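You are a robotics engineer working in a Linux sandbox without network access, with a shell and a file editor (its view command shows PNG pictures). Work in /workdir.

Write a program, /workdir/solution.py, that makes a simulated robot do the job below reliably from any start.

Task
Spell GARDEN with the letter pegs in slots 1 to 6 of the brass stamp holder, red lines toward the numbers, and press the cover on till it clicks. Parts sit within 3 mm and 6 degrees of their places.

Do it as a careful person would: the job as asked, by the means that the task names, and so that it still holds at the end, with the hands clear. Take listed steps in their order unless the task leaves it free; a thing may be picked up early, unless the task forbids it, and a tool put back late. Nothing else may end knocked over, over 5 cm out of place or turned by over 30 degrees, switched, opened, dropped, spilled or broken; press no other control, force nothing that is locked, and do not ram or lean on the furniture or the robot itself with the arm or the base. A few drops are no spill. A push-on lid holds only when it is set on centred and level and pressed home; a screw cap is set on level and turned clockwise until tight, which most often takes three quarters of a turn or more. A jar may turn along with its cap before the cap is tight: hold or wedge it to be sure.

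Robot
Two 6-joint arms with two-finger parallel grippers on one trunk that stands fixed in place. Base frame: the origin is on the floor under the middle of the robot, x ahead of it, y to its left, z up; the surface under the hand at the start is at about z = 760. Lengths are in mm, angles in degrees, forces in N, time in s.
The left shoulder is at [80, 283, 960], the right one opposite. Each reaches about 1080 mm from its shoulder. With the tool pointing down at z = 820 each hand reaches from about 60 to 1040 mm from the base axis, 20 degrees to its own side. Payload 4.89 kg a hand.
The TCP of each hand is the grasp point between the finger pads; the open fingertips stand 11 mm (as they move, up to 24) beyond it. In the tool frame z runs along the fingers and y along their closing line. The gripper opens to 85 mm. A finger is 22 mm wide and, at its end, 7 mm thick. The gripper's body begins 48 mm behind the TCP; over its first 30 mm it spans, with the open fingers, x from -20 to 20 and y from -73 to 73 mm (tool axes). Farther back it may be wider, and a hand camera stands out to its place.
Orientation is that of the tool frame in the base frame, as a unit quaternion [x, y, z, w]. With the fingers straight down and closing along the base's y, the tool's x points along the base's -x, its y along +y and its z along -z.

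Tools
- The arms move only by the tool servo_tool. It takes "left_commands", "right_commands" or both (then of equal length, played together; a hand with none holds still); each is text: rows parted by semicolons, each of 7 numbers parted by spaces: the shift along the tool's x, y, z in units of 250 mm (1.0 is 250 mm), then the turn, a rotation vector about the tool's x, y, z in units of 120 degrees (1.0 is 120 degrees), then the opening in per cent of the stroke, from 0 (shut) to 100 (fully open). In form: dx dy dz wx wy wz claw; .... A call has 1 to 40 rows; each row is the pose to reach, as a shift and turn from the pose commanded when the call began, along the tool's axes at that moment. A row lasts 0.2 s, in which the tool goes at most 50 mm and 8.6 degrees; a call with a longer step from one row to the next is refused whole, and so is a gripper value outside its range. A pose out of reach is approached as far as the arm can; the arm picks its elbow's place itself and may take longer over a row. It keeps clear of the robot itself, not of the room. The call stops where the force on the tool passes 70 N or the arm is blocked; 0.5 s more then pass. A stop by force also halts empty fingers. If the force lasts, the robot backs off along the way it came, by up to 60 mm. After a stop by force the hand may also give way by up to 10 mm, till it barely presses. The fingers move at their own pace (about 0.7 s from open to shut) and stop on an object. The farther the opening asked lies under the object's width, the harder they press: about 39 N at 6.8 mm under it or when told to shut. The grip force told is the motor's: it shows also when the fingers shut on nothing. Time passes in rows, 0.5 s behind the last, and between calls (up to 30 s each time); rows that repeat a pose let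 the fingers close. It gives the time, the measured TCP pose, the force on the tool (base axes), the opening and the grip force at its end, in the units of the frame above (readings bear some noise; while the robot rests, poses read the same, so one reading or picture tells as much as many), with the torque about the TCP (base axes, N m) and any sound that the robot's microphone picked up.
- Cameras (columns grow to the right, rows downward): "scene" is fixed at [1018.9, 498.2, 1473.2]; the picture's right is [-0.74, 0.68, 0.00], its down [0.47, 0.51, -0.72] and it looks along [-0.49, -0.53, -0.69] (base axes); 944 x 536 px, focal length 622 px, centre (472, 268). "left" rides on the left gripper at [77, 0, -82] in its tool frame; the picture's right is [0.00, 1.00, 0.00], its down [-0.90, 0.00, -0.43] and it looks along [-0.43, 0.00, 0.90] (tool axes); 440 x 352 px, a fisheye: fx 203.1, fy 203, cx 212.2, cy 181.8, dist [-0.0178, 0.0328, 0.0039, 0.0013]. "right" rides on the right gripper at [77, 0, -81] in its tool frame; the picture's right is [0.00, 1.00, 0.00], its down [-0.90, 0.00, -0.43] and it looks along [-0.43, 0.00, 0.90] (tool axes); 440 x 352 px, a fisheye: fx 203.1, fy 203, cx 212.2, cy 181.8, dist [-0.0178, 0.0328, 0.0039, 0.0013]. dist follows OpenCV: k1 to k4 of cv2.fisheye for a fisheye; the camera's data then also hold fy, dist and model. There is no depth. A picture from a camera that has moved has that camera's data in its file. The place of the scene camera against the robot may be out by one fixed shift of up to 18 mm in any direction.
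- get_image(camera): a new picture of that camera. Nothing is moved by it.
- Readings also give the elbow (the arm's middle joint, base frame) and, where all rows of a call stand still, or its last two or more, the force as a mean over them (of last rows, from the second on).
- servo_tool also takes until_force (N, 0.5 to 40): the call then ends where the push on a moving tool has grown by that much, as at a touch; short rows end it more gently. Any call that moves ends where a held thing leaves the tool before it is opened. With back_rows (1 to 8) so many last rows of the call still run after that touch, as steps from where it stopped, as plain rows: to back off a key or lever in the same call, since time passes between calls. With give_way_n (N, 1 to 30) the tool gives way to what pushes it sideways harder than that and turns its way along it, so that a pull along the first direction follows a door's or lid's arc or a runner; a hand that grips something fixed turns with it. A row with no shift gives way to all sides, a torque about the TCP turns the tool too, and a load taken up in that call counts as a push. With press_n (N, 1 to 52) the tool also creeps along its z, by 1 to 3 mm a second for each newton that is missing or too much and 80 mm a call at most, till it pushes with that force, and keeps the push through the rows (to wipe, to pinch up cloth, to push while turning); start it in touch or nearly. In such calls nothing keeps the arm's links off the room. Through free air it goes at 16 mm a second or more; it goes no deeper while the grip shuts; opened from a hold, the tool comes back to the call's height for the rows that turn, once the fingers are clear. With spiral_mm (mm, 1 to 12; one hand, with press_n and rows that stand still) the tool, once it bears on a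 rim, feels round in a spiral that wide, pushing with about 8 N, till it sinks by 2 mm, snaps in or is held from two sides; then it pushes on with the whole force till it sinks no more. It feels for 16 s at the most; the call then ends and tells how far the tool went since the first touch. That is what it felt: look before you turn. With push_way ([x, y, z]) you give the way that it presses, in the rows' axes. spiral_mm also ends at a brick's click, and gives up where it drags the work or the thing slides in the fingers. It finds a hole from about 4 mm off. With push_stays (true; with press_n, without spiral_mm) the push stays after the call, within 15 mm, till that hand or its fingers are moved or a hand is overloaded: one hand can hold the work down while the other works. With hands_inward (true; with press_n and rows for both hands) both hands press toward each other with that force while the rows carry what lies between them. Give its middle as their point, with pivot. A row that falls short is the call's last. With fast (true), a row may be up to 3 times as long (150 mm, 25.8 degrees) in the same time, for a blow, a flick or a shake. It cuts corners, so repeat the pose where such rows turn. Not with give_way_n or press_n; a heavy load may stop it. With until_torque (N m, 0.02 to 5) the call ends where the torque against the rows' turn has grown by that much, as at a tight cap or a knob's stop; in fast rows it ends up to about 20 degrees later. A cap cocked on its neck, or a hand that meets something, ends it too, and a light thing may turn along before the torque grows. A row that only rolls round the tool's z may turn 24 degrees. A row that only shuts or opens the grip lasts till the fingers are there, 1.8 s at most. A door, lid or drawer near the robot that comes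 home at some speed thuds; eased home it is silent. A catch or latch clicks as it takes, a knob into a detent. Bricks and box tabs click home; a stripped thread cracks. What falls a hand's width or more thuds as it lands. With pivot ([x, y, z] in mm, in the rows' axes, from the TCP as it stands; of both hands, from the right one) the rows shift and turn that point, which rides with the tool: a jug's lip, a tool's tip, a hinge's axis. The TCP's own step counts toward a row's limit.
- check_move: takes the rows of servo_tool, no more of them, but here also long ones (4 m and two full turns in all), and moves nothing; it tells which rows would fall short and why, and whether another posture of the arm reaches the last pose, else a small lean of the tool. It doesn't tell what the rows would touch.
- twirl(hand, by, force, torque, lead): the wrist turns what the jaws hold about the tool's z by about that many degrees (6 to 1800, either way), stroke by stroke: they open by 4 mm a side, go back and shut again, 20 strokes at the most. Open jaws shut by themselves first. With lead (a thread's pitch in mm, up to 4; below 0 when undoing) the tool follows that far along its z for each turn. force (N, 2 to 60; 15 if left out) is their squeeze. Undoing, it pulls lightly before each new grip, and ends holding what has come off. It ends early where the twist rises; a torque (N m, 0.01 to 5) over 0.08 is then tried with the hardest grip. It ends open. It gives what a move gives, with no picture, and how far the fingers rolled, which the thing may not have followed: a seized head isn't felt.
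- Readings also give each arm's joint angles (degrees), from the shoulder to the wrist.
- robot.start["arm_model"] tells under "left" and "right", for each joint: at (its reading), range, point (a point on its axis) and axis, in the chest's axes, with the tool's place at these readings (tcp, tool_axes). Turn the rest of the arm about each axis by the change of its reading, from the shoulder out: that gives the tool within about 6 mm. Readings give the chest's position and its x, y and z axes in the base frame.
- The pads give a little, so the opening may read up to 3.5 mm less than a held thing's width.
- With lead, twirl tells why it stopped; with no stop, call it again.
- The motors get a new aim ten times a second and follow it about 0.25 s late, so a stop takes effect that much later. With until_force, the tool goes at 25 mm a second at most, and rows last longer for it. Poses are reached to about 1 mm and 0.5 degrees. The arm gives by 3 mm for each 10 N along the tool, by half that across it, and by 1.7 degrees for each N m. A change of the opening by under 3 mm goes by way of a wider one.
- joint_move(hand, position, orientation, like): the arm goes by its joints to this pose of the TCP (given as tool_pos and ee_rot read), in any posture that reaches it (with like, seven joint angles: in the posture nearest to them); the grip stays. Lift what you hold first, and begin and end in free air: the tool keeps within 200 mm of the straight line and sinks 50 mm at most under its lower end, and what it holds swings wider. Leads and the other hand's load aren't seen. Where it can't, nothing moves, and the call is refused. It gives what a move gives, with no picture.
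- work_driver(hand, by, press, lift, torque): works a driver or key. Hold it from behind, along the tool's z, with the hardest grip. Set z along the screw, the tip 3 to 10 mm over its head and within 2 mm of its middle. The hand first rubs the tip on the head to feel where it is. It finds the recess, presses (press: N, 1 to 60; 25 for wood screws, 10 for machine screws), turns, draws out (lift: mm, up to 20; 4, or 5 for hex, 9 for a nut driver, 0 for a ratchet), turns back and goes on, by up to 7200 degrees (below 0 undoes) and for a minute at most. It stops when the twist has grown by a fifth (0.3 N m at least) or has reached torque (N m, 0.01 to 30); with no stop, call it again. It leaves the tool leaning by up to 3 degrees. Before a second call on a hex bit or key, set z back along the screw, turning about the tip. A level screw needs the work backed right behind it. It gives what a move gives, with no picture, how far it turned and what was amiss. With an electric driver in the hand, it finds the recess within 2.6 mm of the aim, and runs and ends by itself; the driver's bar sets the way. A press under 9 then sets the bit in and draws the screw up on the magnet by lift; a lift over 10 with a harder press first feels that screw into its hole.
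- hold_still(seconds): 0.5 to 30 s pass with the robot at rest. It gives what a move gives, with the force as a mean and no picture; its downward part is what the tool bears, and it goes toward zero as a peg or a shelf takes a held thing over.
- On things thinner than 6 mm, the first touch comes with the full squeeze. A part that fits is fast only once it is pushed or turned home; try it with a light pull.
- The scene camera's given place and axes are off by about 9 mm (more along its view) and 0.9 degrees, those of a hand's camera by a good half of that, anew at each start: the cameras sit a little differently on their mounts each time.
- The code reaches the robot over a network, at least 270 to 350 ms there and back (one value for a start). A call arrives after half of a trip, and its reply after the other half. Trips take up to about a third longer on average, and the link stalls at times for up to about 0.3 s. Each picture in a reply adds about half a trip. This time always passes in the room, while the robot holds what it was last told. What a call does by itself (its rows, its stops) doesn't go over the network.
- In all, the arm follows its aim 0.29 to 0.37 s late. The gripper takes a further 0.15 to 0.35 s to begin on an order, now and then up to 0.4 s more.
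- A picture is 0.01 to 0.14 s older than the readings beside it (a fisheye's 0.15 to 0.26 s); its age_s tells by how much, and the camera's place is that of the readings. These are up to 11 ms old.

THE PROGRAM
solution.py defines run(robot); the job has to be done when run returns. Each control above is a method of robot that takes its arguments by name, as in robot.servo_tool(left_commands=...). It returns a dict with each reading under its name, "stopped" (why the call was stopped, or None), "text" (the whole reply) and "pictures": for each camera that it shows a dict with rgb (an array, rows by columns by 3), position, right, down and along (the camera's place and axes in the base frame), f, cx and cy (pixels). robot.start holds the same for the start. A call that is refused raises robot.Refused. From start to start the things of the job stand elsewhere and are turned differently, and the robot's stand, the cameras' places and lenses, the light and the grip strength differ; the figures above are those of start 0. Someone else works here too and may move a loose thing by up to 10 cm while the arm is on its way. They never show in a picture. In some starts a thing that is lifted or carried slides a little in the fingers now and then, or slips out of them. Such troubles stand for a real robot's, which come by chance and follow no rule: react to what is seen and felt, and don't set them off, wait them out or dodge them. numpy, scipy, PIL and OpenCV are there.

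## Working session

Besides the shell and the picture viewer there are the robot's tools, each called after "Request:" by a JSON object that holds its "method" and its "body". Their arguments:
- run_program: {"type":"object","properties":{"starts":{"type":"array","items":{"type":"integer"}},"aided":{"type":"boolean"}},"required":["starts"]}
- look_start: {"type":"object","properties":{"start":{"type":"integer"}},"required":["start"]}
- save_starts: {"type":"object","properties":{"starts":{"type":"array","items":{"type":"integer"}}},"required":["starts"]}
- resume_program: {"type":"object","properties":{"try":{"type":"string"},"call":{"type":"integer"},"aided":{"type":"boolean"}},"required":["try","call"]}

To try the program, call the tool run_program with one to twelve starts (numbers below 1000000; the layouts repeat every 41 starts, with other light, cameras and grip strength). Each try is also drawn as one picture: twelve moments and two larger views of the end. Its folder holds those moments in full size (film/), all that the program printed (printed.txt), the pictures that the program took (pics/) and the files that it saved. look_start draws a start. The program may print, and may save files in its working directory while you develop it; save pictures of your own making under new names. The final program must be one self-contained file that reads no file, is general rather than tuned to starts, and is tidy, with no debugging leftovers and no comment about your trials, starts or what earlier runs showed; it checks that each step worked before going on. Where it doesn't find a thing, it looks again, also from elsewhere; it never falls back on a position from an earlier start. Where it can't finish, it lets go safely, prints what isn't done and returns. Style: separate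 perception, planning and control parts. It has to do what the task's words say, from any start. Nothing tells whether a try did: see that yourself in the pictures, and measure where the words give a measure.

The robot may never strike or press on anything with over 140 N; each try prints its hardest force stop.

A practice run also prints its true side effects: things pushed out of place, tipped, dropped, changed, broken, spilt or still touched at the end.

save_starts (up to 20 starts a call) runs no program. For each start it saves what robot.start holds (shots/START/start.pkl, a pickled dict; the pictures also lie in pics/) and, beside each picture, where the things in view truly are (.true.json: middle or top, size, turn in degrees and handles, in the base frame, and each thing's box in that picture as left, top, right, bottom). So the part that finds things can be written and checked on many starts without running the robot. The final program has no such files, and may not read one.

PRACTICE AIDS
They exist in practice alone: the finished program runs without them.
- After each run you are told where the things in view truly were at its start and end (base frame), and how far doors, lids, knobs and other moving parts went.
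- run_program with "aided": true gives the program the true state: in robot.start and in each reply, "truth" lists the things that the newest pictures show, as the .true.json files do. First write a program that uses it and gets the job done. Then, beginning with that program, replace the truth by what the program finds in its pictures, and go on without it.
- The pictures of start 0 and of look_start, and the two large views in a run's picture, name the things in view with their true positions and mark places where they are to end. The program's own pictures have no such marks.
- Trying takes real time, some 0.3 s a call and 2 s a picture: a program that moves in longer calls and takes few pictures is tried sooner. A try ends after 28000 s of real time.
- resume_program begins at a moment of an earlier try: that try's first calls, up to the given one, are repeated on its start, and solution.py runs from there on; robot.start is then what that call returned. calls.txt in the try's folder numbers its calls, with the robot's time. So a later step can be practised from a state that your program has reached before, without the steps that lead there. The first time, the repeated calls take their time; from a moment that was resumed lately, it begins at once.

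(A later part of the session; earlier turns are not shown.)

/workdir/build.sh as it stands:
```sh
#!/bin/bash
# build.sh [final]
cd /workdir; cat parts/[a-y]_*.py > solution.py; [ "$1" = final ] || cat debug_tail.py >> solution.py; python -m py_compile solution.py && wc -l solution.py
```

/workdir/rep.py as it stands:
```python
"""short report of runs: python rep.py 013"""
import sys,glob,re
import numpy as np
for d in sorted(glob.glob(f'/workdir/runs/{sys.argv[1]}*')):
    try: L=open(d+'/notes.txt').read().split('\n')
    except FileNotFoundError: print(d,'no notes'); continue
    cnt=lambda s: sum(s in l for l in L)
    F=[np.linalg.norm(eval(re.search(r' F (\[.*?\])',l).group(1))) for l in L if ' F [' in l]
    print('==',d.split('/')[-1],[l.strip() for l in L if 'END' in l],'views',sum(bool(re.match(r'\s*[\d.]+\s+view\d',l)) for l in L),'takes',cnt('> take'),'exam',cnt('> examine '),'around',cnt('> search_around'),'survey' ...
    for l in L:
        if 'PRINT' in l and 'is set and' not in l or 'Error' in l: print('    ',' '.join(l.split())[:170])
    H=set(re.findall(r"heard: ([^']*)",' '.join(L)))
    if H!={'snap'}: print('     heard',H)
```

```bash
cd /workdir && python rep.py 029; grep -E "TRUE (letter e|clear)|> (take|put_down|fit_in|pick)|regrip|PRINT|spiral" runs/029_start66/notes.txt | cut -c1-170 | head -90
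```

```text
== 029_start66 ['790.3  END real 242 cpu 47'] views 42 takes 6 exam 2 around 1 survey 0 spiral 2 maxF 3
     703.3 PRINT set_cover: the right hand lost what it held
 505.1   < regrip [Pickup(left w37 open 49 cost 4.8 <[ 23.01  -0.   -18.5 ] yaw 90.0 z[-1.  0.  0.]>) _] cpu 0.7
 505.1   > pick_peg [Peg(E mid [697.02 206.04 774.22] yaw -78.0 z[-0.95  0.27  0.14] like 0.93 ev 1.42)
 514.9    > take [left <[697.18 198.27 794.03] yaw 72.1 z[-0.05  0.34 -0.94]>]
 521.5         TRUE letter e peg [696.0, 207.0, 774.0] yaw -90.0 tilt 84 [758.0, 791.0]
 521.5   > put_down [left]
 526.0        TRUE letter e peg [601.0, 21.0, 833.0] yaw -152.0 tilt 92 [822.0, 845.0]
 530.8        TRUE letter e peg [601.0, 22.0, 771.0] yaw -151.0 tilt 92 [760.0, 783.0]
 532.4        TRUE letter e peg [601.0, 22.0, 770.0] yaw -17.0 tilt 90 [760.0, 781.0]
 549.3   < regrip [Pickup(left w26 open 38 cost 3.0 <[20.79  0.    3.  ] yaw 180.0 z[-0.87  0.   -0.5 ]>) _] cpu 0.7
 549.3   > pick_peg [Peg(E mid [600.57  22.29 771.15] yaw -49.9 z[-0.96  0.29  0.01] like 0.94 ev 1.27)
 555.0    > take [left <[580.11  28.15 792.09] yaw 163.1 z[ 0.47 -0.14 -0.87]>]
 562.0         TRUE letter e peg [601.0, 22.0, 771.0] yaw 12.0 tilt 90 [760.0, 781.0]
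 562.0   > put_down [left]
 567.2        TRUE letter e peg [615.0, 19.0, 855.0] yaw 40.0 tilt 25 [832.0, 879.0]
 569.8        TRUE letter e peg [618.0, 18.0, 838.0] yaw 44.0 tilt 1 [820.0, 857.0]
 574.6        TRUE letter e peg [620.0, 20.0, 779.0] yaw 44.0 tilt 0 [760.0, 797.0]
 579.2   > pick_peg [Peg(E mid [620.29  20.36 778.98] yaw 43.3 z[-0. -0.  1.] like 0.00 ev 0.00)
 588.8    > take [left <[621.22  21.37 810.22] yaw 43.6 z[ 0.  0. -1.]>]
 594.2    > fit_in [left <[33.6  0.  18. ] yaw 0.0 z[0. 0. 1.]> 19.00 13.00]
 599.4         TRUE letter e peg [603.0, 83.0, 850.0] yaw 158.0 tilt 0 [831.0, 869.0]
 602.6         TRUE letter e peg [595.0, 112.0, 839.0] yaw -154.0 tilt 0 [820.0, 857.0]
 606.1         TRUE letter e peg [594.0, 111.0, 802.0] yaw -153.0 tilt 0 [784.0, 821.0]
 608.0         TRUE letter e peg [595.0, 111.0, 801.0] yaw -153.0 tilt 0 [782.0, 819.0]
 611.6         TRUE letter e peg [595.0, 112.0, 779.0] yaw -153.0 tilt 0 [761.0, 798.0]
 614.8   > pick_peg [Peg(N mid [591.96 -82.98 786.96] yaw -117.4 z[0. 0. 1.] like 0.98 ev 1.06)
 623.8    > take [right <[591.49 -84.32 818.22] yaw -118.2 z[ 0.  0. -1.]>]
 628.8    > fit_in [right <[55.6  0.  18. ] yaw 0.0 z[0. 0. 1.]> 19.00 13.00]
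 650.2         TRUE letter e peg [595.0, 109.0, 779.0] yaw -153.0 tilt 0 [761.0, 798.0]
 650.2       . right 3 {'press_n': 10, 'spiral_mm': 4} [573.3  98.  811.1] err [ -0.57  -2.43 -13.1 ] F [-0.4, -0.1, 1.3] M [0.01, 0.02, 0.0] w 25.7 30.7 ['the right tool
 679.3   > pick_cover [Pickup(right w24 open 36 cost 2.3 <[ 0.    0.   31.13] yaw -90.0 z[ 0.  0. -1.]>)]
 695.4    > take [right <[ 680.98 -248.61  818.74] yaw 37.4 z[-0.03  0.04 -1.  ]>]
 700.7    > fit_in [right <[ 0.  0. 24.] yaw 0.0 z[0. 0. 1.]> 15.00 5.00]
 703.3         TRUE clear cover [679.0, -245.0, 789.0] yaw 129.0 tilt 3 [760.0, 819.0]
 703.3  PRINT set_cover: the right hand lost what it held
 735.7   > pick_cover [Pickup(right w24 open 36 cost 2.3 <[ 0.    0.   31.13] yaw -90.0 z[ 0.  0. -1.]>)]
 751.7    > take [right <[ 680.03 -246.91  818.66] yaw 39.4 z[-0.03  0.04 -1.  ]>]
 756.8    > fit_in [right <[ 0.  0. 24.] yaw 0.0 z[0. 0. 1.]> 15.00 5.00]
 761.4         TRUE clear cover [623.0, 123.0, 861.0] yaw -152.0 tilt 1 [836.0, 887.0]
 765.0         TRUE clear cover [623.0, 126.0, 824.0] yaw -152.0 tilt 1 [798.0, 850.0]
 769.8         TRUE clear cover [622.0, 125.0, 816.0] yaw -152.0 tilt 3 [786.0, 846.0]
 779.4         TRUE clear cover [624.0, 124.0, 805.0] yaw -153.0 tilt 0 [780.0, 830.0]
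 779.4       . right 3 {'press_n': 10, 'spiral_mm': 4} [624.  123.8 833.7] err [  1.18  -0.35 -11.8 ] F [0.7, -0.6, 0.8] M [-0.03, -0.03, -0.01] w 23.8 30.7 ['the right t
 790.3  PRINT GARDEN is set and the cover has clicked on.
```

```bash
cd /workdir && ./build.sh && cp -r parts tmp/parts_030
```

```text
2032 solution.py
```

Request:
{"method": "run_program", "body": {"starts": [77,78,79,80,81,102,103,105,106,107,109,110], "aided": true}}

```text
start 77: the program ran to its end; ended at 436 s after 181 calls; force stops 0; side effects: none; picture: runs/030_start77/film.png
truly, at the start (base frame, mm): stamp holder middle [630.0, 35.0, 777.0], turned -100.0 degrees; letter g peg middle [713.0, 377.0, 786.0], turned -68.0 degrees; letter a peg middle [568.0, 361.0, 786.0], turned -158.0 degrees; letter r peg middle [603.0, -276.0, 786.0], turned -107.0 degrees; letter d peg middle [637.0, 262.0, 786.0], turned -99.0 degrees; letter e peg middle [697.0, 165.0, 778.0], turned 176.0 degrees; letter n peg middle [624.0, -74.0, 778.0], turned 88.0 degrees; clear cover middle [521.0, -84.0, 785.0], turned 86.0 degrees; letter t peg middle [643.0, 354.0, 786.0], turned -6.0 degrees; letter b peg middle [575.0, -190.0, 786.0], turned 93.0 degrees; letter s peg middle [706.0, 320.0, 786.0], turned 175.0 degrees; second letter board middle [630.0, -190.0, 764.0], turned -90.0 degrees; first letter board middle [648.0, 322.0, 764.0], turned -90.0 degrees; square acrylic block middle [802.0, -121.0, 770.0], turned -77.0 degrees; long lettering stamp middle [802.0, -121.0, 764.0], turned 103.0 degrees
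truly, at the end (base frame, mm): stamp holder middle [630.0, 35.0, 777.0], turned -100.0 degrees; letter g peg middle [642.0, 89.0, 779.0], turned -100.0 degrees; letter a peg middle [639.0, 66.0, 779.0], turned -100.0 degrees; letter r peg middle [635.0, 45.0, 779.0], turned -100.0 degrees; letter d peg middle [631.0, 23.0, 779.0], turned -100.0 degrees; letter e peg middle [627.0, 1.0, 779.0], turned -100.0 degrees; letter n peg middle [624.0, -20.0, 779.0], turned -100.0 degrees; clear cover middle [633.0, 34.0, 805.0], turned 80.0 degrees; letter t peg middle [643.0, 354.0, 786.0], turned -6.0 degrees; first letter board middle [648.0, 322.0, 764.0], turned -90.0 degrees; letter s peg middle [706.0, 320.0, 786.0], turned 175.0 degrees; white tag middle [790.0, -560.0, 760.0], turned -96.0 degrees; letter b peg middle [575.0, -190.0, 786.0], turned 93.0 degrees; second letter board middle [630.0, -190.0, 764.0], turned -90.0 degrees; heat tool switch middle [910.0, -571.0, 820.0], slid to 0.0 (shut 0.0, open 12.0)
truly, parts that move: heat tool switch slides from 0 (shut) to 12 (open) mm: 0 at the start, 0 to 0 on the way, 0 at the end
GARDEN is set and the cover has clicked on.

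start 78: the program ran to its end; ended at 611 s after 236 calls; force stops 0; side effects: none; picture: runs/030_start78/film.png
truly, at the start (base frame, mm): stamp holder middle [692.0, 81.0, 777.0], turned 44.0 degrees; letter g peg middle [687.0, 243.0, 786.0], turned -114.0 degrees; letter a peg middle [616.0, 244.0, 786.0], turned -5.0 degrees; letter r peg middle [634.0, -175.0, 786.0], turned 98.0 degrees; letter d peg middle [765.0, 415.0, 786.0], turned 82.0 degrees; letter e peg middle [580.0, 359.0, 786.0], turned -22.0 degrees; letter n peg middle [569.0, -276.0, 770.0], turned 78.0 degrees; clear cover middle [685.0, -169.0, 793.0], turned 93.0 degrees; letter b peg middle [583.0, -144.0, 786.0], turned 94.0 degrees; second letter board middle [638.0, -143.0, 764.0], turned -89.0 degrees; letter t peg middle [673.0, 357.0, 786.0], turned -9.0 degrees; first letter board middle [677.0, 325.0, 764.0], turned -93.0 degrees; letter s peg middle [734.0, 320.0, 786.0], turned 172.0 degrees; square acrylic block middle [852.0, -72.0, 770.0], turned -77.0 degrees; long lettering stamp middle [852.0, -72.0, 764.0], turned 103.0 degrees
truly, at the end (base frame, mm): stamp holder middle [691.0, 81.0, 777.0], turned 44.0 degrees; letter g peg middle [650.0, 45.0, 779.0], turned 44.0 degrees; letter a peg middle [666.0, 60.0, 779.0], turned 44.0 degrees; letter r peg middle [681.0, 76.0, 779.0], turned 45.0 degrees; letter d peg middle [697.0, 91.0, 779.0], turned 44.0 degrees; letter e peg middle [713.0, 107.0, 779.0], turned 44.0 degrees; letter n peg middle [728.0, 122.0, 779.0], turned 44.0 degrees; clear cover middle [689.0, 83.0, 805.0], turned 44.0 degrees; letter t peg middle [673.0, 357.0, 786.0], turned -9.0 degrees; first letter board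 middle [677.0, 325.0, 764.0], turned -93.0 degrees; letter s peg middle [734.0, 320.0, 786.0], turned 172.0 degrees; white tag middle [840.0, -510.0, 760.0], turned -96.0 degrees; letter b peg middle [583.0, -144.0, 786.0], turned 94.0 degrees
truly, parts that move: heat tool switch slides from 0 (shut) to 12 (open) mm: 0 at the start, 0 to 0 on the way, 0 at the end
set_letter: the right hand lost what it held
set_letter: the right arm was stopped: stopped in row 1 (right hand): the held thing left the tool; the commanded pose is now the measured one
GARDEN is set and the cover has clicked on.

start 79: the program ran to its end; ended at 578 s after 227 calls; force stops 0; side effects: none; picture: runs/030_start79/film.png
truly, at the start (base frame, mm): stamp holder middle [698.0, 66.0, 777.0], turned 154.0 degrees; letter g peg middle [626.0, 216.0, 786.0], turned 24.0 degrees; letter a peg middle [760.0, 152.0, 770.0], turned -83.0 degrees; letter r peg middle [596.0, -105.0, 786.0], turned 93.0 degrees; letter d peg middle [596.0, 318.0, 786.0], turned -19.0 degrees; letter e peg middle [676.0, 212.0, 786.0], turned 81.0 degrees; letter n peg middle [829.0, -254.0, 773.0], turned 72.0 degrees; clear cover middle [589.0, -303.0, 789.0], turned 87.0 degrees; letter b peg middle [625.0, -190.0, 786.0], turned 93.0 degrees; second letter board middle [680.0, -190.0, 764.0], turned -90.0 degrees; letter t peg middle [646.0, 315.0, 786.0], turned 6.0 degrees; letter s peg middle [715.0, 295.0, 786.0], turned -173.0 degrees; first letter board middle [658.0, 285.0, 764.0], turned -78.0 degrees; square acrylic block middle [852.0, -122.0, 770.0], turned -77.0 degrees; long lettering stamp middle [852.0, -122.0, 764.0], turned 103.0 degrees
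truly, at the end (base frame, mm): stamp holder middle [698.0, 66.0, 777.0], turned 154.0 degrees; letter g peg middle [746.0, 39.0, 779.0], turned 154.0 degrees; letter a peg middle [726.0, 49.0, 779.0], turned 154.0 degrees; letter r peg middle [706.0, 58.0, 779.0], turned 154.0 degrees; letter d peg middle [687.0, 68.0, 779.0], turned 154.0 degrees; letter e peg middle [667.0, 78.0, 779.0], turned 154.0 degrees; letter n peg middle [647.0, 87.0, 779.0], turned 154.0 degrees; clear cover middle [697.0, 63.0, 805.0], turned 154.0 degrees; letter t peg middle [646.0, 315.0, 786.0], turned 6.0 degrees; first letter board middle [658.0, 285.0, 764.0], turned -78.0 degrees; letter s peg middle [715.0, 295.0, 786.0], turned -173.0 degrees; white tag middle [840.0, -560.0, 760.0], turned -96.0 degrees; letter b peg middle [625.0, -190.0, 786.0], turned 93.0 degrees; second letter board middle [680.0, -190.0, 764.0], turned -90.0 degrees
truly, parts that move: heat tool switch slides from 0 (shut) to 12 (open) mm: 0 at the start, 0 to 0 on the way, 0 at the end
GARDEN is set and the cover has clicked on.

start 80: the program ran to its end; ended at 542 s after 221 calls; force stops 0; side effects: none; picture: runs/030_start80/film.png
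truly, at the start (base frame, mm): stamp holder middle [690.0, 56.0, 777.0], turned -105.0 degrees; letter g peg middle [587.0, 340.0, 786.0], turned -11.0 degrees; letter a peg middle [749.0, 306.0, 786.0], turned 104.0 degrees; letter r peg middle [681.0, -54.0, 770.0], turned -109.0 degrees; letter d peg middle [785.0, 186.0, 778.0], turned 75.0 degrees; letter e peg middle [684.0, 349.0, 786.0], turned -123.0 degrees; letter n peg middle [693.0, -339.0, 773.0], turned -11.0 degrees; clear cover middle [712.0, -197.0, 793.0], turned -96.0 degrees; letter t peg middle [645.0, 302.0, 786.0], turned -9.0 degrees; letter s peg middle [706.0, 265.0, 786.0], turned 172.0 degrees; first letter board middle [649.0, 270.0, 764.0], turned -93.0 degrees; letter b peg middle [612.0, -188.0, 786.0], turned 87.0 degrees; second letter board middle [667.0, -193.0, 764.0], turned -96.0 degrees
truly, at the end (base frame, mm): stamp holder middle [690.0, 57.0, 777.0], turned -105.0 degrees; letter g peg middle [708.0, 109.0, 779.0], turned -105.0 degrees; letter a peg middle [702.0, 87.0, 779.0], turned -105.0 degrees; letter r peg middle [696.0, 66.0, 779.0], turned -105.0 degrees; letter d peg middle [690.0, 45.0, 779.0], turned -105.0 degrees; letter e peg middle [684.0, 24.0, 779.0], turned -105.0 degrees; letter n peg middle [679.0, 2.0, 779.0], turned -105.0 degrees; clear cover middle [693.0, 56.0, 805.0], turned -105.0 degrees; letter t peg middle [645.0, 302.0, 786.0], turned -9.0 degrees; first letter board middle [649.0, 270.0, 764.0], turned -93.0 degrees; letter s peg middle [706.0, 265.0, 786.0], turned 172.0 degrees; white tag middle [840.0, -560.0, 760.0], turned -96.0 degrees; letter b peg middle [612.0, -188.0, 786.0], turned 87.0 degrees; second letter board middle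 [667.0, -193.0, 764.0], turned -96.0 degrees
truly, parts that move: heat tool switch slides from 0 (shut) to 12 (open) mm: 0 at the start, 0 to 0 on the way, 0 at the end
GARDEN is set and the cover has clicked on.

start 81: the program ran to its end; ended at 668 s after 260 calls; force stops 0; side effects: none; picture: runs/030_start81/film.png
truly, at the start (base frame, mm): stamp holder middle [657.0, -6.0, 777.0], turned -58.0 degrees; letter g peg middle [729.0, 292.0, 786.0], turned 55.0 degrees; letter a peg middle [581.0, 288.0, 786.0], turned 101.0 degrees; letter r peg middle [594.0, -386.0, 770.0], turned -99.0 degrees; letter d peg middle [638.0, 145.0, 786.0], turned 139.0 degrees; letter e peg middle [741.0, 204.0, 770.0], turned -179.0 degrees; letter n peg middle [752.0, -305.0, 770.0], turned -11.0 degrees; clear cover middle [630.0, -264.0, 793.0], turned 88.0 degrees; letter b peg middle [552.0, -230.0, 786.0], turned 89.0 degrees; second letter board middle [607.0, -234.0, 764.0], turned -94.0 degrees; letter t peg middle [622.0, 255.0, 786.0], turned -20.0 degrees; letter s peg middle [675.0, 207.0, 786.0], turned 161.0 degrees; first letter board middle [619.0, 223.0, 764.0], turned -104.0 degrees; square acrylic block middle [802.0, -172.0, 770.0], turned -77.0 degrees; long lettering stamp middle [802.0, -172.0, 764.0], turned 103.0 degrees; ink pad lid middle [864.0, -278.0, 766.0], turned -4.0 degrees
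truly, at the end (base frame, mm): stamp holder middle [657.0, -6.0, 777.0], turned -58.0 degrees; letter g peg middle [630.0, 42.0, 779.0], turned -58.0 degrees; letter a peg middle [642.0, 24.0, 779.0], turned -58.0 degrees; letter r peg middle [653.0, 5.0, 779.0], turned -58.0 degrees; letter d peg middle [665.0, -14.0, 779.0], turned -58.0 degrees; letter e peg middle [677.0, -32.0, 779.0], turned -58.0 degrees; letter n peg middle [689.0, -51.0, 779.0], turned -58.0 degrees; clear cover middle [659.0, -4.0, 805.0], turned 122.0 degrees; letter t peg middle [622.0, 255.0, 786.0], turned -20.0 degrees; letter b peg middle [552.0, -230.0, 786.0], turned 89.0 degrees; white tag middle [790.0, -610.0, 760.0], turned -96.0 degrees; second letter board middle [607.0, -234.0, 764.0], turned -94.0 degrees; first letter board middle [619.0, 223.0, 764.0], turned -104.0 degrees; letter s peg middle [675.0, 207.0, 786.0], turned 161.0 degrees
truly, parts that move: heat tool switch slides from 0 (shut) to 12 (open) mm: 0 at the start, 0 to 0 on the way, 0 at the end
GARDEN is set and the cover has clicked on.

start 102: the program ran to its end; ended at 643 s after 257 calls; force stops 0; side effects: none; picture: runs/030_start102/film.png
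truly, at the start (base frame, mm): stamp holder middle [700.0, -75.0, 777.0], turned -89.0 degrees; letter g peg middle [730.0, 178.0, 770.0], turned 176.0 degrees; letter a peg middle [696.0, 74.0, 786.0], turned 165.0 degrees; letter r peg middle [585.0, -182.0, 778.0], turned -173.0 degrees; letter d peg middle [605.0, 252.0, 786.0], turned -111.0 degrees; letter e peg middle [645.0, 296.0, 773.0], turned 20.0 degrees; letter n peg middle [607.0, -305.0, 786.0], turned 177.0 degrees; clear cover middle [654.0, -328.0, 793.0], turned -81.0 degrees; letter t peg middle [603.0, 184.0, 786.0], turned -11.0 degrees; letter s peg middle [662.0, 145.0, 786.0], turned 170.0 degrees; first letter board middle [605.0, 152.0, 764.0], turned -95.0 degrees; letter b peg middle [555.0, -343.0, 786.0], turned 102.0 degrees; second letter board middle [610.0, -335.0, 764.0], turned -81.0 degrees; square acrylic block middle [802.0, -222.0, 770.0], turned -77.0 degrees; long lettering stamp middle [802.0, -222.0, 764.0], turned 103.0 degrees; ink pad lid middle [864.0, -328.0, 766.0], turned -4.0 degrees
truly, at the end (base frame, mm): stamp holder middle [636.0, -105.0, 777.0], turned -88.0 degrees; letter g peg middle [637.0, -50.0, 779.0], turned -88.0 degrees; letter a peg middle [637.0, -72.0, 779.0], turned -88.0 degrees; letter r peg middle [638.0, -94.0, 779.0], turned -88.0 degrees; letter d peg middle [639.0, -116.0, 779.0], turned -87.0 degrees; letter e peg middle [640.0, -138.0, 779.0], turned -88.0 degrees; letter n peg middle [641.0, -160.0, 779.0], turned -88.0 degrees; clear cover middle [639.0, -105.0, 805.0], turned -88.0 degrees; letter b peg middle [555.0, -343.0, 786.0], turned 102.0 degrees; second letter board middle [610.0, -335.0, 764.0], turned -81.0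 degrees; white tag middle [790.0, -660.0, 760.0], turned -96.0 degrees; letter t peg middle [603.0, 184.0, 786.0], turned -11.0 degrees; first letter board middle [605.0, 152.0, 764.0], turned -95.0 degrees
GARDEN is set and the cover has clicked on.

start 103: the program ran to its end; ended at 624 s after 246 calls; force stops 0; side effects: none; picture: runs/030_start103/film.png
truly, at the start (base frame, mm): stamp holder middle [632.0, 7.0, 777.0], turned -179.0 degrees; letter g peg middle [481.0, 311.0, 770.0], turned -178.0 degrees; letter a peg middle [722.0, 394.0, 773.0], turned -7.0 degrees; letter r peg middle [756.0, -226.0, 773.0], turned -90.0 degrees; letter d peg middle [537.0, 190.0, 786.0], turned 156.0 degrees; letter e peg middle [663.0, 192.0, 786.0], turned 179.0 degrees; letter n peg middle [591.0, -274.0, 786.0], turned 7.0 degrees; clear cover middle [650.0, -142.0, 789.0], turned 99.0 degrees; letter b peg middle [557.0, -175.0, 786.0], turned 91.0 degrees; letter t peg middle [618.0, 300.0, 786.0], turned -16.0 degrees; second letter board middle [612.0, -177.0, 764.0], turned -92.0 degrees; letter s peg middle [674.0, 256.0, 786.0], turned 165.0 degrees; first letter board middle [618.0, 268.0, 764.0], turned -100.0 degrees; square acrylic block middle [802.0, -122.0, 770.0], turned -77.0 degrees; long lettering stamp middle [802.0, -122.0, 764.0], turned 103.0 degrees
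truly, at the end (base frame, mm): stamp holder middle [633.0, 60.0, 777.0], turned -180.0 degrees; letter g peg middle [688.0, 57.0, 779.0], turned 180.0 degrees; letter a peg middle [666.0, 58.0, 779.0], turned -180.0 degrees; letter r peg middle [644.0, 57.0, 779.0], turned 180.0 degrees; letter d peg middle [622.0, 57.0, 779.0], turned 180.0 degrees; letter e peg middle [600.0, 57.0, 779.0], turned 180.0 degrees; letter n peg middle [578.0, 57.0, 779.0], turned -180.0 degrees; clear cover middle [633.0, 57.0, 805.0], turned 180.0 degrees; letter t peg middle [618.0, 300.0, 786.0], turned -16.0 degrees; first letter board middle [618.0, 268.0, 764.0], turned -100.0 degrees; white tag middle [790.0, -560.0, 760.0], turned -96.0 degrees; letter s peg middle [674.0, 256.0, 786.0], turned 165.0 degrees; letter b peg middle [557.0, -175.0, 786.0], turned 91.0 degrees; second letter board middle [612.0, -177.0, 764.0], turned -92.0 degrees
truly, parts that move: heat tool switch slides from 0 (shut) to 12 (open) mm: 0 at the start, 0 to 0 on the way, 0 at the end
GARDEN is set and the cover has clicked on.

start 105: the program ran to its end; ended at 453 s after 197 calls; force stops 0; side effects: none; picture: runs/030_start105/film.png
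truly, at the start (base frame, mm): stamp holder middle [655.0, -46.0, 777.0], turned -62.0 degrees; letter g peg middle [709.0, 154.0, 786.0], turned -130.0 degrees; letter a peg middle [546.0, 136.0, 786.0], turned -121.0 degrees; letter r peg middle [533.0, -242.0, 786.0], turned -30.0 degrees; letter d peg middle [743.0, 172.0, 778.0], turned 118.0 degrees; letter e peg middle [566.0, 281.0, 786.0], turned -111.0 degrees; letter n peg middle [481.0, -381.0, 773.0], turned 153.0 degrees; clear cover middle [698.0, -387.0, 789.0], turned -10.0 degrees; letter b peg middle [575.0, -290.0, 786.0], turned 93.0 degrees; second letter board middle [630.0, -290.0, 764.0], turned -90.0 degrees; letter t peg middle [622.0, 246.0, 786.0], turned -8.0 degrees; first letter board middle [626.0, 214.0, 764.0], turned -92.0 degrees; letter s peg middle [684.0, 210.0, 786.0], turned 173.0 degrees; square acrylic block middle [802.0, -222.0, 770.0], turned -77.0 degrees; long lettering stamp middle [802.0, -222.0, 764.0], turned 103.0 degrees; ink pad lid middle [864.0, -328.0, 766.0], turned -4.0 degrees
truly, at the end (base frame, mm): stamp holder middle [567.0, -1.0, 777.0], turned -63.0 degrees; letter g peg middle [545.0, 50.0, 779.0], turned -63.0 degrees; letter a peg middle [555.0, 30.0, 779.0], turned -63.0 degrees; letter r peg middle [564.0, 10.0, 779.0], turned -63.0 degrees; letter d peg middle [575.0, -9.0, 779.0], turned -64.0 degrees; letter e peg middle [584.0, -29.0, 779.0], turned -63.0 degrees; letter n peg middle [594.0, -49.0, 779.0], turned -64.0 degrees; clear cover middle [569.0, 1.0, 805.0], turned -63.0 degrees; letter b peg middle [575.0, -290.0, 786.0], turned 93.0 degrees; second letter board middle [630.0, -290.0, 764.0], turned -90.0 degrees; letter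 t peg middle [622.0, 246.0, 786.0], turned -8.0 degrees; white tag middle [790.0, -660.0, 760.0], turned -96.0 degrees; first letter board middle [626.0, 214.0, 764.0], turned -92.0 degrees; letter s peg middle [684.0, 210.0, 786.0], turned 173.0 degrees
GARDEN is set and the cover has clicked on.

start 106: the program ran to its end; ended at 470 s after 195 calls; force stops 0; side effects: none; picture: runs/030_start106/film.png
truly, at the start (base frame, mm): stamp holder middle [629.0, -36.0, 777.0], turned 127.0 degrees; letter g peg middle [611.0, 133.0, 786.0], turned -145.0 degrees; letter a peg middle [629.0, 329.0, 773.0], turned -162.0 degrees; letter r peg middle [516.0, -395.0, 778.0], turned 57.0 degrees; letter d peg middle [567.0, 267.0, 786.0], turned 173.0 degrees; letter e peg middle [681.0, 111.0, 786.0], turned 30.0 degrees; letter n peg middle [589.0, -327.0, 786.0], turned -39.0 degrees; clear cover middle [664.0, -401.0, 785.0], turned 3.0 degrees; letter b peg middle [552.0, -282.0, 786.0], turned 91.0 degrees; second letter board middle [607.0, -284.0, 764.0], turned -92.0 degrees; square acrylic block middle [802.0, -222.0, 770.0], turned -77.0 degrees; long lettering stamp middle [802.0, -222.0, 764.0], turned 103.0 degrees; letter t peg middle [632.0, 207.0, 786.0], turned -1.0 degrees; letter s peg middle [698.0, 179.0, 786.0], turned -180.0 degrees; first letter board middle [640.0, 175.0, 764.0], turned -85.0 degrees; ink pad lid middle [864.0, -328.0, 766.0], turned -4.0 degrees
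truly, at the end (base frame, mm): stamp holder middle [629.0, -37.0, 777.0], turned 127.0 degrees; letter g peg middle [660.0, -82.0, 779.0], turned 127.0 degrees; letter a peg middle [646.0, -65.0, 779.0], turned 127.0 degrees; letter r peg middle [633.0, -47.0, 779.0], turned 127.0 degrees; letter d peg middle [620.0, -29.0, 779.0], turned 127.0 degrees; letter e peg middle [607.0, -12.0, 779.0], turned 127.0 degrees; letter n peg middle [593.0, 6.0, 779.0], turned 127.0 degrees; clear cover middle [627.0, -38.0, 805.0], turned -53.0 degrees; letter b peg middle [552.0, -282.0, 786.0], turned 91.0 degrees; second letter board middle [607.0, -284.0, 764.0], turned -92.0 degrees; white tag middle [790.0, -660.0, 760.0], turned -96.0 degrees; letter t peg middle [632.0, 207.0, 786.0], turned -1.0 degrees; first letter board middle [640.0, 175.0, 764.0], turned -85.0 degrees; letter s peg middle [698.0, 179.0, 786.0], turned -180.0 degrees
truly, parts that move: heat tool switch slides from 0 (shut) to 12 (open) mm: 0 at the start, 0 to 0 on the way, 0 at the end
set_letter: the left hand lost what it held
GARDEN is set and the cover has clicked on.

start 107: the program ran to its end; ended at 579 s after 235 calls; force stops 0; side effects: none; picture: runs/030_start107/film.png
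truly, at the start (base frame, mm): stamp holder middle [623.0, 129.0, 777.0], turned -153.0 degrees; letter g peg middle [679.0, 419.0, 786.0], turned -65.0 degrees; letter a peg middle [582.0, 291.0, 786.0], turned 68.0 degrees; letter r peg middle [524.0, -274.0, 770.0], turned -95.0 degrees; letter d peg middle [488.0, 261.0, 770.0], turned 165.0 degrees; letter e peg middle [501.0, 328.0, 770.0], turned 33.0 degrees; letter n peg middle [592.0, -83.0, 786.0], turned -119.0 degrees; clear cover middle [680.0, -248.0, 789.0], turned 127.0 degrees; letter b peg middle [553.0, -142.0, 786.0], turned 89.0 degrees; second letter board middle [608.0, -145.0, 764.0], turned -94.0 degrees; letter t peg middle [638.0, 356.0, 786.0], turned -10.0 degrees; letter s peg middle [699.0, 318.0, 786.0], turned 171.0 degrees; square acrylic block middle [802.0, -72.0, 770.0], turned -77.0 degrees; long lettering stamp middle [802.0, -72.0, 764.0], turned 103.0 degrees; first letter board middle [641.0, 324.0, 764.0], turned -94.0 degrees; ink pad lid middle [864.0, -178.0, 766.0], turned -4.0 degrees
truly, at the end (base frame, mm): stamp holder middle [623.0, 129.0, 777.0], turned -153.0 degrees; letter g peg middle [673.0, 151.0, 779.0], turned -153.0 degrees; letter a peg middle [653.0, 141.0, 779.0], turned -153.0 degrees; letter r peg middle [634.0, 131.0, 779.0], turned -153.0 degrees; letter d peg middle [614.0, 121.0, 779.0], turned -153.0 degrees; letter e peg middle [594.0, 111.0, 779.0], turned -153.0 degrees; letter n peg middle [575.0, 101.0, 779.0], turned -153.0 degrees; clear cover middle [624.0, 126.0, 805.0], turned -153.0 degrees; letter t peg middle [638.0, 356.0, 786.0], turned -10.0 degrees; first letter board middle [641.0, 324.0, 764.0], turned -94.0 degrees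; letter s peg middle [699.0, 318.0, 786.0], turned 171.0 degrees; white tag middle [790.0, -510.0, 760.0], turned -96.0 degrees; letter b peg middle [553.0, -142.0, 786.0], turned 89.0 degrees
truly, parts that move: heat tool switch slides from 0 (shut) to 12 (open) mm: 0 at the start, 0 to 0 on the way, 0 at the end
GARDEN is set and the cover has clicked on.

start 109: the program ran to its end; ended at 569 s after 233 calls; force stops 0; side effects: none; picture: runs/030_start109/film.png
truly, at the start (base frame, mm): stamp holder middle [625.0, -13.0, 777.0], turned -146.0 degrees; letter g peg middle [652.0, 309.0, 786.0], turned -159.0 degrees; letter a peg middle [653.0, 206.0, 786.0], turned -21.0 degrees; letter r peg middle [567.0, -395.0, 770.0], turned -85.0 degrees; letter d peg middle [546.0, 185.0, 786.0], turned 31.0 degrees; letter e peg middle [525.0, 308.0, 786.0], turned -170.0 degrees; letter n peg middle [479.0, -146.0, 773.0], turned 83.0 degrees; clear cover middle [675.0, -240.0, 793.0], turned -90.0 degrees; letter t peg middle [606.0, 294.0, 786.0], turned -2.0 degrees; letter s peg middle [671.0, 264.0, 786.0], turned 179.0 degrees; first letter board middle [613.0, 262.0, 764.0], turned -86.0 degrees; letter b peg middle [575.0, -240.0, 786.0], turned 93.0 degrees; second letter board middle [630.0, -240.0, 764.0], turned -90.0 degrees; pink ledger card middle [866.0, 33.0, 763.0], turned -82.0 degrees; scrap paper sheet middle [906.0, 72.0, 763.0], its own corners [[772.0, 219.0, 763.0], [815.0, -104.0, 763.0], [1039.0, -74.0, 763.0], [996.0, 249.0, 763.0]], 100% lying open
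truly, at the end (base frame, mm): stamp holder middle [635.0, 50.0, 777.0], turned -149.0 degrees; letter g peg middle [683.0, 75.0, 779.0], turned -149.0 degrees; letter a peg middle [664.0, 64.0, 779.0], turned -149.0 degrees; letter r peg middle [646.0, 53.0, 779.0], turned -149.0 degrees; letter d peg middle [627.0, 41.0, 779.0], turned -149.0 degrees; letter e peg middle [608.0, 30.0, 779.0], turned -148.0 degrees; letter n peg middle [589.0, 19.0, 779.0], turned -149.0 degrees; clear cover middle [636.0, 47.0, 805.0], turned -149.0 degrees; letter t peg middle [606.0, 294.0, 786.0], turned -2.0 degrees; letter b peg middle [575.0, -240.0, 786.0], turned 93.0 degrees; first letter board middle [613.0, 262.0, 764.0], turned -86.0 degrees; letter s peg middle [671.0, 264.0, 786.0], turned 179.0 degrees; white tag middle [790.0, -610.0, 760.0], turned -96.0 degrees; second letter board middle [630.0, -240.0, 764.0], turned -90.0 degrees
truly, parts that move: heat tool switch slides from 0 (shut) to 12 (open) mm: 0 at the start, 0 to 0 on the way, 0 at the end
set_letter: the peg is not as it was read
GARDEN is set and the cover has clicked on.

start 110: the program ran to its end; ended at 454 s after 184 calls; force stops 0; side effects: none; picture: runs/030_start110/film.png
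truly, at the start (base frame, mm): stamp holder middle [701.0, -42.0, 777.0], turned -143.0 degrees; letter g peg middle [583.0, 228.0, 786.0], turned 93.0 degrees; letter a peg middle [724.0, 66.0, 778.0], turned -72.0 degrees; letter r peg middle [672.0, -255.0, 786.0], turned -177.0 degrees; letter d peg middle [710.0, 257.0, 786.0], turned 10.0 degrees; letter e peg middle [593.0, 69.0, 770.0], turned -41.0 degrees; letter n peg middle [665.0, -402.0, 786.0], turned -124.0 degrees; clear cover middle [721.0, -307.0, 793.0], turned -92.0 degrees; letter t peg middle [648.0, 233.0, 786.0], turned -3.0 degrees; letter b peg middle [621.0, -304.0, 786.0], turned 91.0 degrees; letter s peg middle [713.0, 203.0, 786.0], turned 178.0 degrees; first letter board middle [655.0, 202.0, 764.0], turned -87.0 degrees; second letter board middle [676.0, -305.0, 764.0], turned -92.0 degrees; square acrylic block middle [852.0, -222.0, 770.0], turned -77.0 degrees; long lettering stamp middle [852.0, -222.0, 764.0], turned 103.0 degrees
truly, at the end (base frame, mm): stamp holder middle [701.0, -42.0, 777.0], turned -143.0 degrees; letter g peg middle [746.0, -11.0, 779.0], turned -143.0 degrees; letter a peg middle [729.0, -25.0, 779.0], turned -143.0 degrees; letter r peg middle [711.0, -38.0, 779.0], turned -143.0 degrees; letter d peg middle [694.0, -51.0, 779.0], turned -143.0 degrees; letter e peg middle [676.0, -65.0, 779.0], turned -143.0 degrees; letter n peg middle [658.0, -77.0, 779.0], turned -144.0 degrees; clear cover middle [702.0, -44.0, 805.0], turned -143.0 degrees; letter b peg middle [622.0, -304.0, 786.0], turned 91.0 degrees; second letter board middle [676.0, -305.0, 764.0], turned -92.0 degrees; letter t peg middle [648.0, 233.0, 786.0], turned -3.0 degrees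; first letter board middle [655.0, 202.0, 764.0], turned -87.0 degrees; white tag middle [840.0, -660.0, 760.0], turned -96.0 degrees; letter s peg middle [713.0, 203.0, 786.0], turned 178.0 degrees
GARDEN is set and the cover has clicked on.
```

```bash
cd /workdir && python rep.py 030; grep -n "PRINT" -B8 -A25 runs/030_start78/notes.txt | cut -c1-190 | sed -n 1,75p
```

```text
== 030_start102 ['642.9  END real 491 cpu 53'] views 85 takes 10 exam 6 around 0 survey 0 spiral 1 maxF 9
== 030_start103 ['624.0  END real 474 cpu 53'] views 76 takes 11 exam 6 around 0 survey 0 spiral 0 maxF 4
== 030_start105 ['453.0  END real 383 cpu 39'] views 69 takes 8 exam 1 around 0 survey 0 spiral 0 maxF 2
== 030_start106 ['469.8  END real 397 cpu 46'] views 65 takes 9 exam 1 around 1 survey 0 spiral 0 maxF 2
     217.8 PRINT set_letter: the left hand lost what it held
== 030_start107 ['579.3  END real 422 cpu 45'] views 78 takes 10 exam 6 around 0 survey 0 spiral 0 maxF 8
== 030_start109 ['568.5  END real 449 cpu 51'] views 80 takes 9 exam 4 around 0 survey 0 spiral 0 maxF 8
     468.3 PRINT set_letter: the peg is not as it was read
== 030_start110 ['453.8  END real 351 cpu 40'] views 61 takes 8 exam 1 around 0 survey 0 spiral 0 maxF 4
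== 030_start77 ['435.9  END real 372 cpu 46'] views 61 takes 8 exam 1 around 0 survey 0 spiral 1 maxF 16
== 030_start78 ['610.9  END real 503 cpu 75'] views 79 takes 9 exam 3 around 1 survey 1 spiral 0 maxF 2
     197.6 PRINT set_letter: the right hand lost what it held
     198.6 PRINT set_letter: the right arm was stopped: stopped in row 1 (right hand): the held thing left the tool; the commanded pose is now the measured one
== 030_start79 ['577.7  END real 453 cpu 54'] views 74 takes 10 exam 3 around 1 survey 0 spiral 0 maxF 7
== 030_start80 ['541.5  END real 436 cpu 50'] views 71 takes 10 exam 4 around 0 survey 0 spiral 1 maxF 2
== 030_start81 ['668.2  END real 494 cpu 46'] views 80 takes 12 exam 7 around 0 survey 0 spiral 0 maxF 2
82- 187.1    < confirm_peg Peg(A mid [616.1  243.9  786.56] yaw -4.9 z[0. 0. 1.] like 0.99 ev 1.35) cpu 0.2
83- 187.1    > take [right <[618.09 243.73 818.07] yaw -4.9 z[ 0.  0. -1.]>]
84- 190.6       . right 9 {'until_force': 4} [617.8 243.7 817.8] err [-0.29 -0.03 -0.27] F [0.2, -0.2, -0.1] M [0.05, 0.04, 0.0] w 38.0 0.2 []
85- 192.2       . right 1 {} [617.9 243.8 818. ] err [-0.04  0.09  0.07] F [-0.8, 0.2, 0.4] M [0.0, 0.02, -0.01] w 26.1 21.9 []
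86- 192.2   < pick_peg right cpu 0.2
87- 192.2   > insert [right 1]
88- 192.2    > fit_in [right <[-32.4   0.   18. ] yaw 0.0 z[0. 0. 1.]> 19.00 13.00]
89- 197.6         TRUE letter a peg [636.0, 183.0, 778.0] yaw -110.0 tilt 0 [760.0, 797.0]
90: 197.6  PRINT set_letter: the right hand lost what it held
91- 197.6  > search_around [[638.1 172.3 881.9]]
92- 198.6     . right 19 {} [638.3 171.9 881.8] err [138.18 701.81 -98.26] F [-0.3, -0.5, -0.3] M [0.0, -0.02, 0.01] w 13.6 0.1 ['stopped in row 1 (right hand): the held thing left the tool;
93: 198.6  PRINT set_letter: the right arm was stopped: stopped in row 1 (right hand): the held thing left the tool; the commanded pose is now the measured one
94- 198.6  > set_letter [1]
95- 198.6   > candidate [A]
96- 198.6    > examine [Peg(None mid [ 568.42 -277.02  769.68] yaw 84.8 z[-0.2  -0.98  0.02] like 0.00 ev 1.29)]
97- 203.7     view30 right candidate/examine/look [ 566.5 -272.7  864.1]
98- 208.7     view31 right candidate/examine/look [ 576.  -217.8  834.2]
99- 213.9     view32 right candidate/examine/look [ 562.3 -276.5  863.1]
100- 213.9     < find_pegs [Peg(None mid [ 568.42 -277.19  769.97] yaw 103.9 z[-0.21 -0.97  0.07] like 0.93 ev 1.54)] cpu 0.5
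101- 213.9    > examine [Peg(None mid [658.08  50.   786.68] yaw -36.7 z[0.58 0.61 0.54] like 0.74 ev 0.64)]
102- 227.7     view33 left candidate/examine/look [649.6  54.  863.2]
103- 232.8     view34 left candidate/examine/look [616.8  15.4 835.1]
104- 238.0     view35 left candidate/examine/look [650.9  43.3 865. ]
105- 238.0     < find_pegs [] cpu 1.8
106- 238.0   < candidate Peg(None mid [ 568.42 -277.19  769.97] yaw 103.9 z[-0.21 -0.97  0.07] like 0.93 ev 1.54) cpu 2.6
107- 238.0   < regrip [Pickup(right w26 open 38 cost 2.5 <[20.79  0.    3.  ] yaw 180.0 z[-0.87  0.   -0.5 ]>) _] cpu 0.8
108- 238.0   > pick_peg [Peg(None mid [ 568.42 -277.19  769.97] yaw 103.9 z[-0.21 -0.97  0.07] like 0.93 ev 1.54)
109-            Pickup(right w26 open 38 cost 2.5 <[20.79  0.    3.  ] yaw 180.0 z[-0.87  0.   -0.5 ]>)]
110- 250.6    view36 right set_letter/fetch/pick_peg [ 555.7 -321.3  846.8]
111- 250.6    < confirm_peg Peg(None mid [ 568.6  -277.61  770.26] yaw 113.7 z[-0.22 -0.97  0.05] like 0.93 ev 1.56) cpu 0.0
112- 250.6    > take [right <[ 563.3  -297.38  792.07] yaw -101.7 z[ 0.13  0.44 -0.89]>]
113- 255.8       . right 18 {'until_force': 4} [ 563.6 -297.5  791.2] err [ 0.3  -0.12 -0.87] F [-0.8, 0.2, -0.8] M [-0.01, -0.01, 0.03] w 38.4 0.0 []
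114- 257.6         TRUE letter n peg [569.0, -276.0, 771.0] yaw 154.0 tilt 90 [760.0, 781.0]
115- 257.6       . right 1 {} [ 563.6 -297.4  791.3] err [ 0.15  0.04 -0.34] F [-0.6, 0.3, 0.3] M [-0.01, -0.01, 0.01] w 26.2 21.4 []
116- 257.6   < pick_peg right cpu 0.1
117- 257.6   > put_down [right]
118- 262.9        TRUE letter n peg [598.0, -317.0, 858.0] yaw 106.0 tilt 9 [838.0, 878.0]
--
335- 596.8       . right 3 {'until_force': 4} [690.3  82.8 852.9] err [ 0.71 -0.2  -0.17] F [0.1, 0.0, -1.5] M [0.02, 0.01, 0.02] w 23.8 21.9 []
336- 600.5         TRUE clear cover [689.0, 83.0, 805.0] yaw 44.0 tilt 0 [780.0, 830.0]
337- 600.5       . right 11 {'until_force': 8} [689.7  82.8 834.7] err [ 0.11 -0.2   3.63] F [0.7, 0.6, 1.7] M [-0.01, -0.08, 0.02] w 23.8 22.1 ['heard: snap', 'stopped in row 11 (right hand
338- 602.6      . right 6 {'until_force': 12} [689.7  82.8 834.7] err [ 0.11 -0.2   8.63] F [-0.2, -0.3, 0.9] M [-0.01, -0.04, 0.02] w 23.8 22.0 ['stopped in row 6 (right hand): the force on
339- 604.2      . right 1 {} [689.7  82.8 834.6] err [ 0.11 -0.2  -0.1 ] F [0.1, 0.3, 0.4] M [0.02, -0.02, 0.01] w 39.6 0.1 []
340- 605.9  > restore [B]
341- 605.9  > restore [S]
342- 605.9  > restore [T]
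343: 610.9  PRINT GARDEN is set and the cover has clicked on.
344- 610.9  END real 503 cpu 75
```

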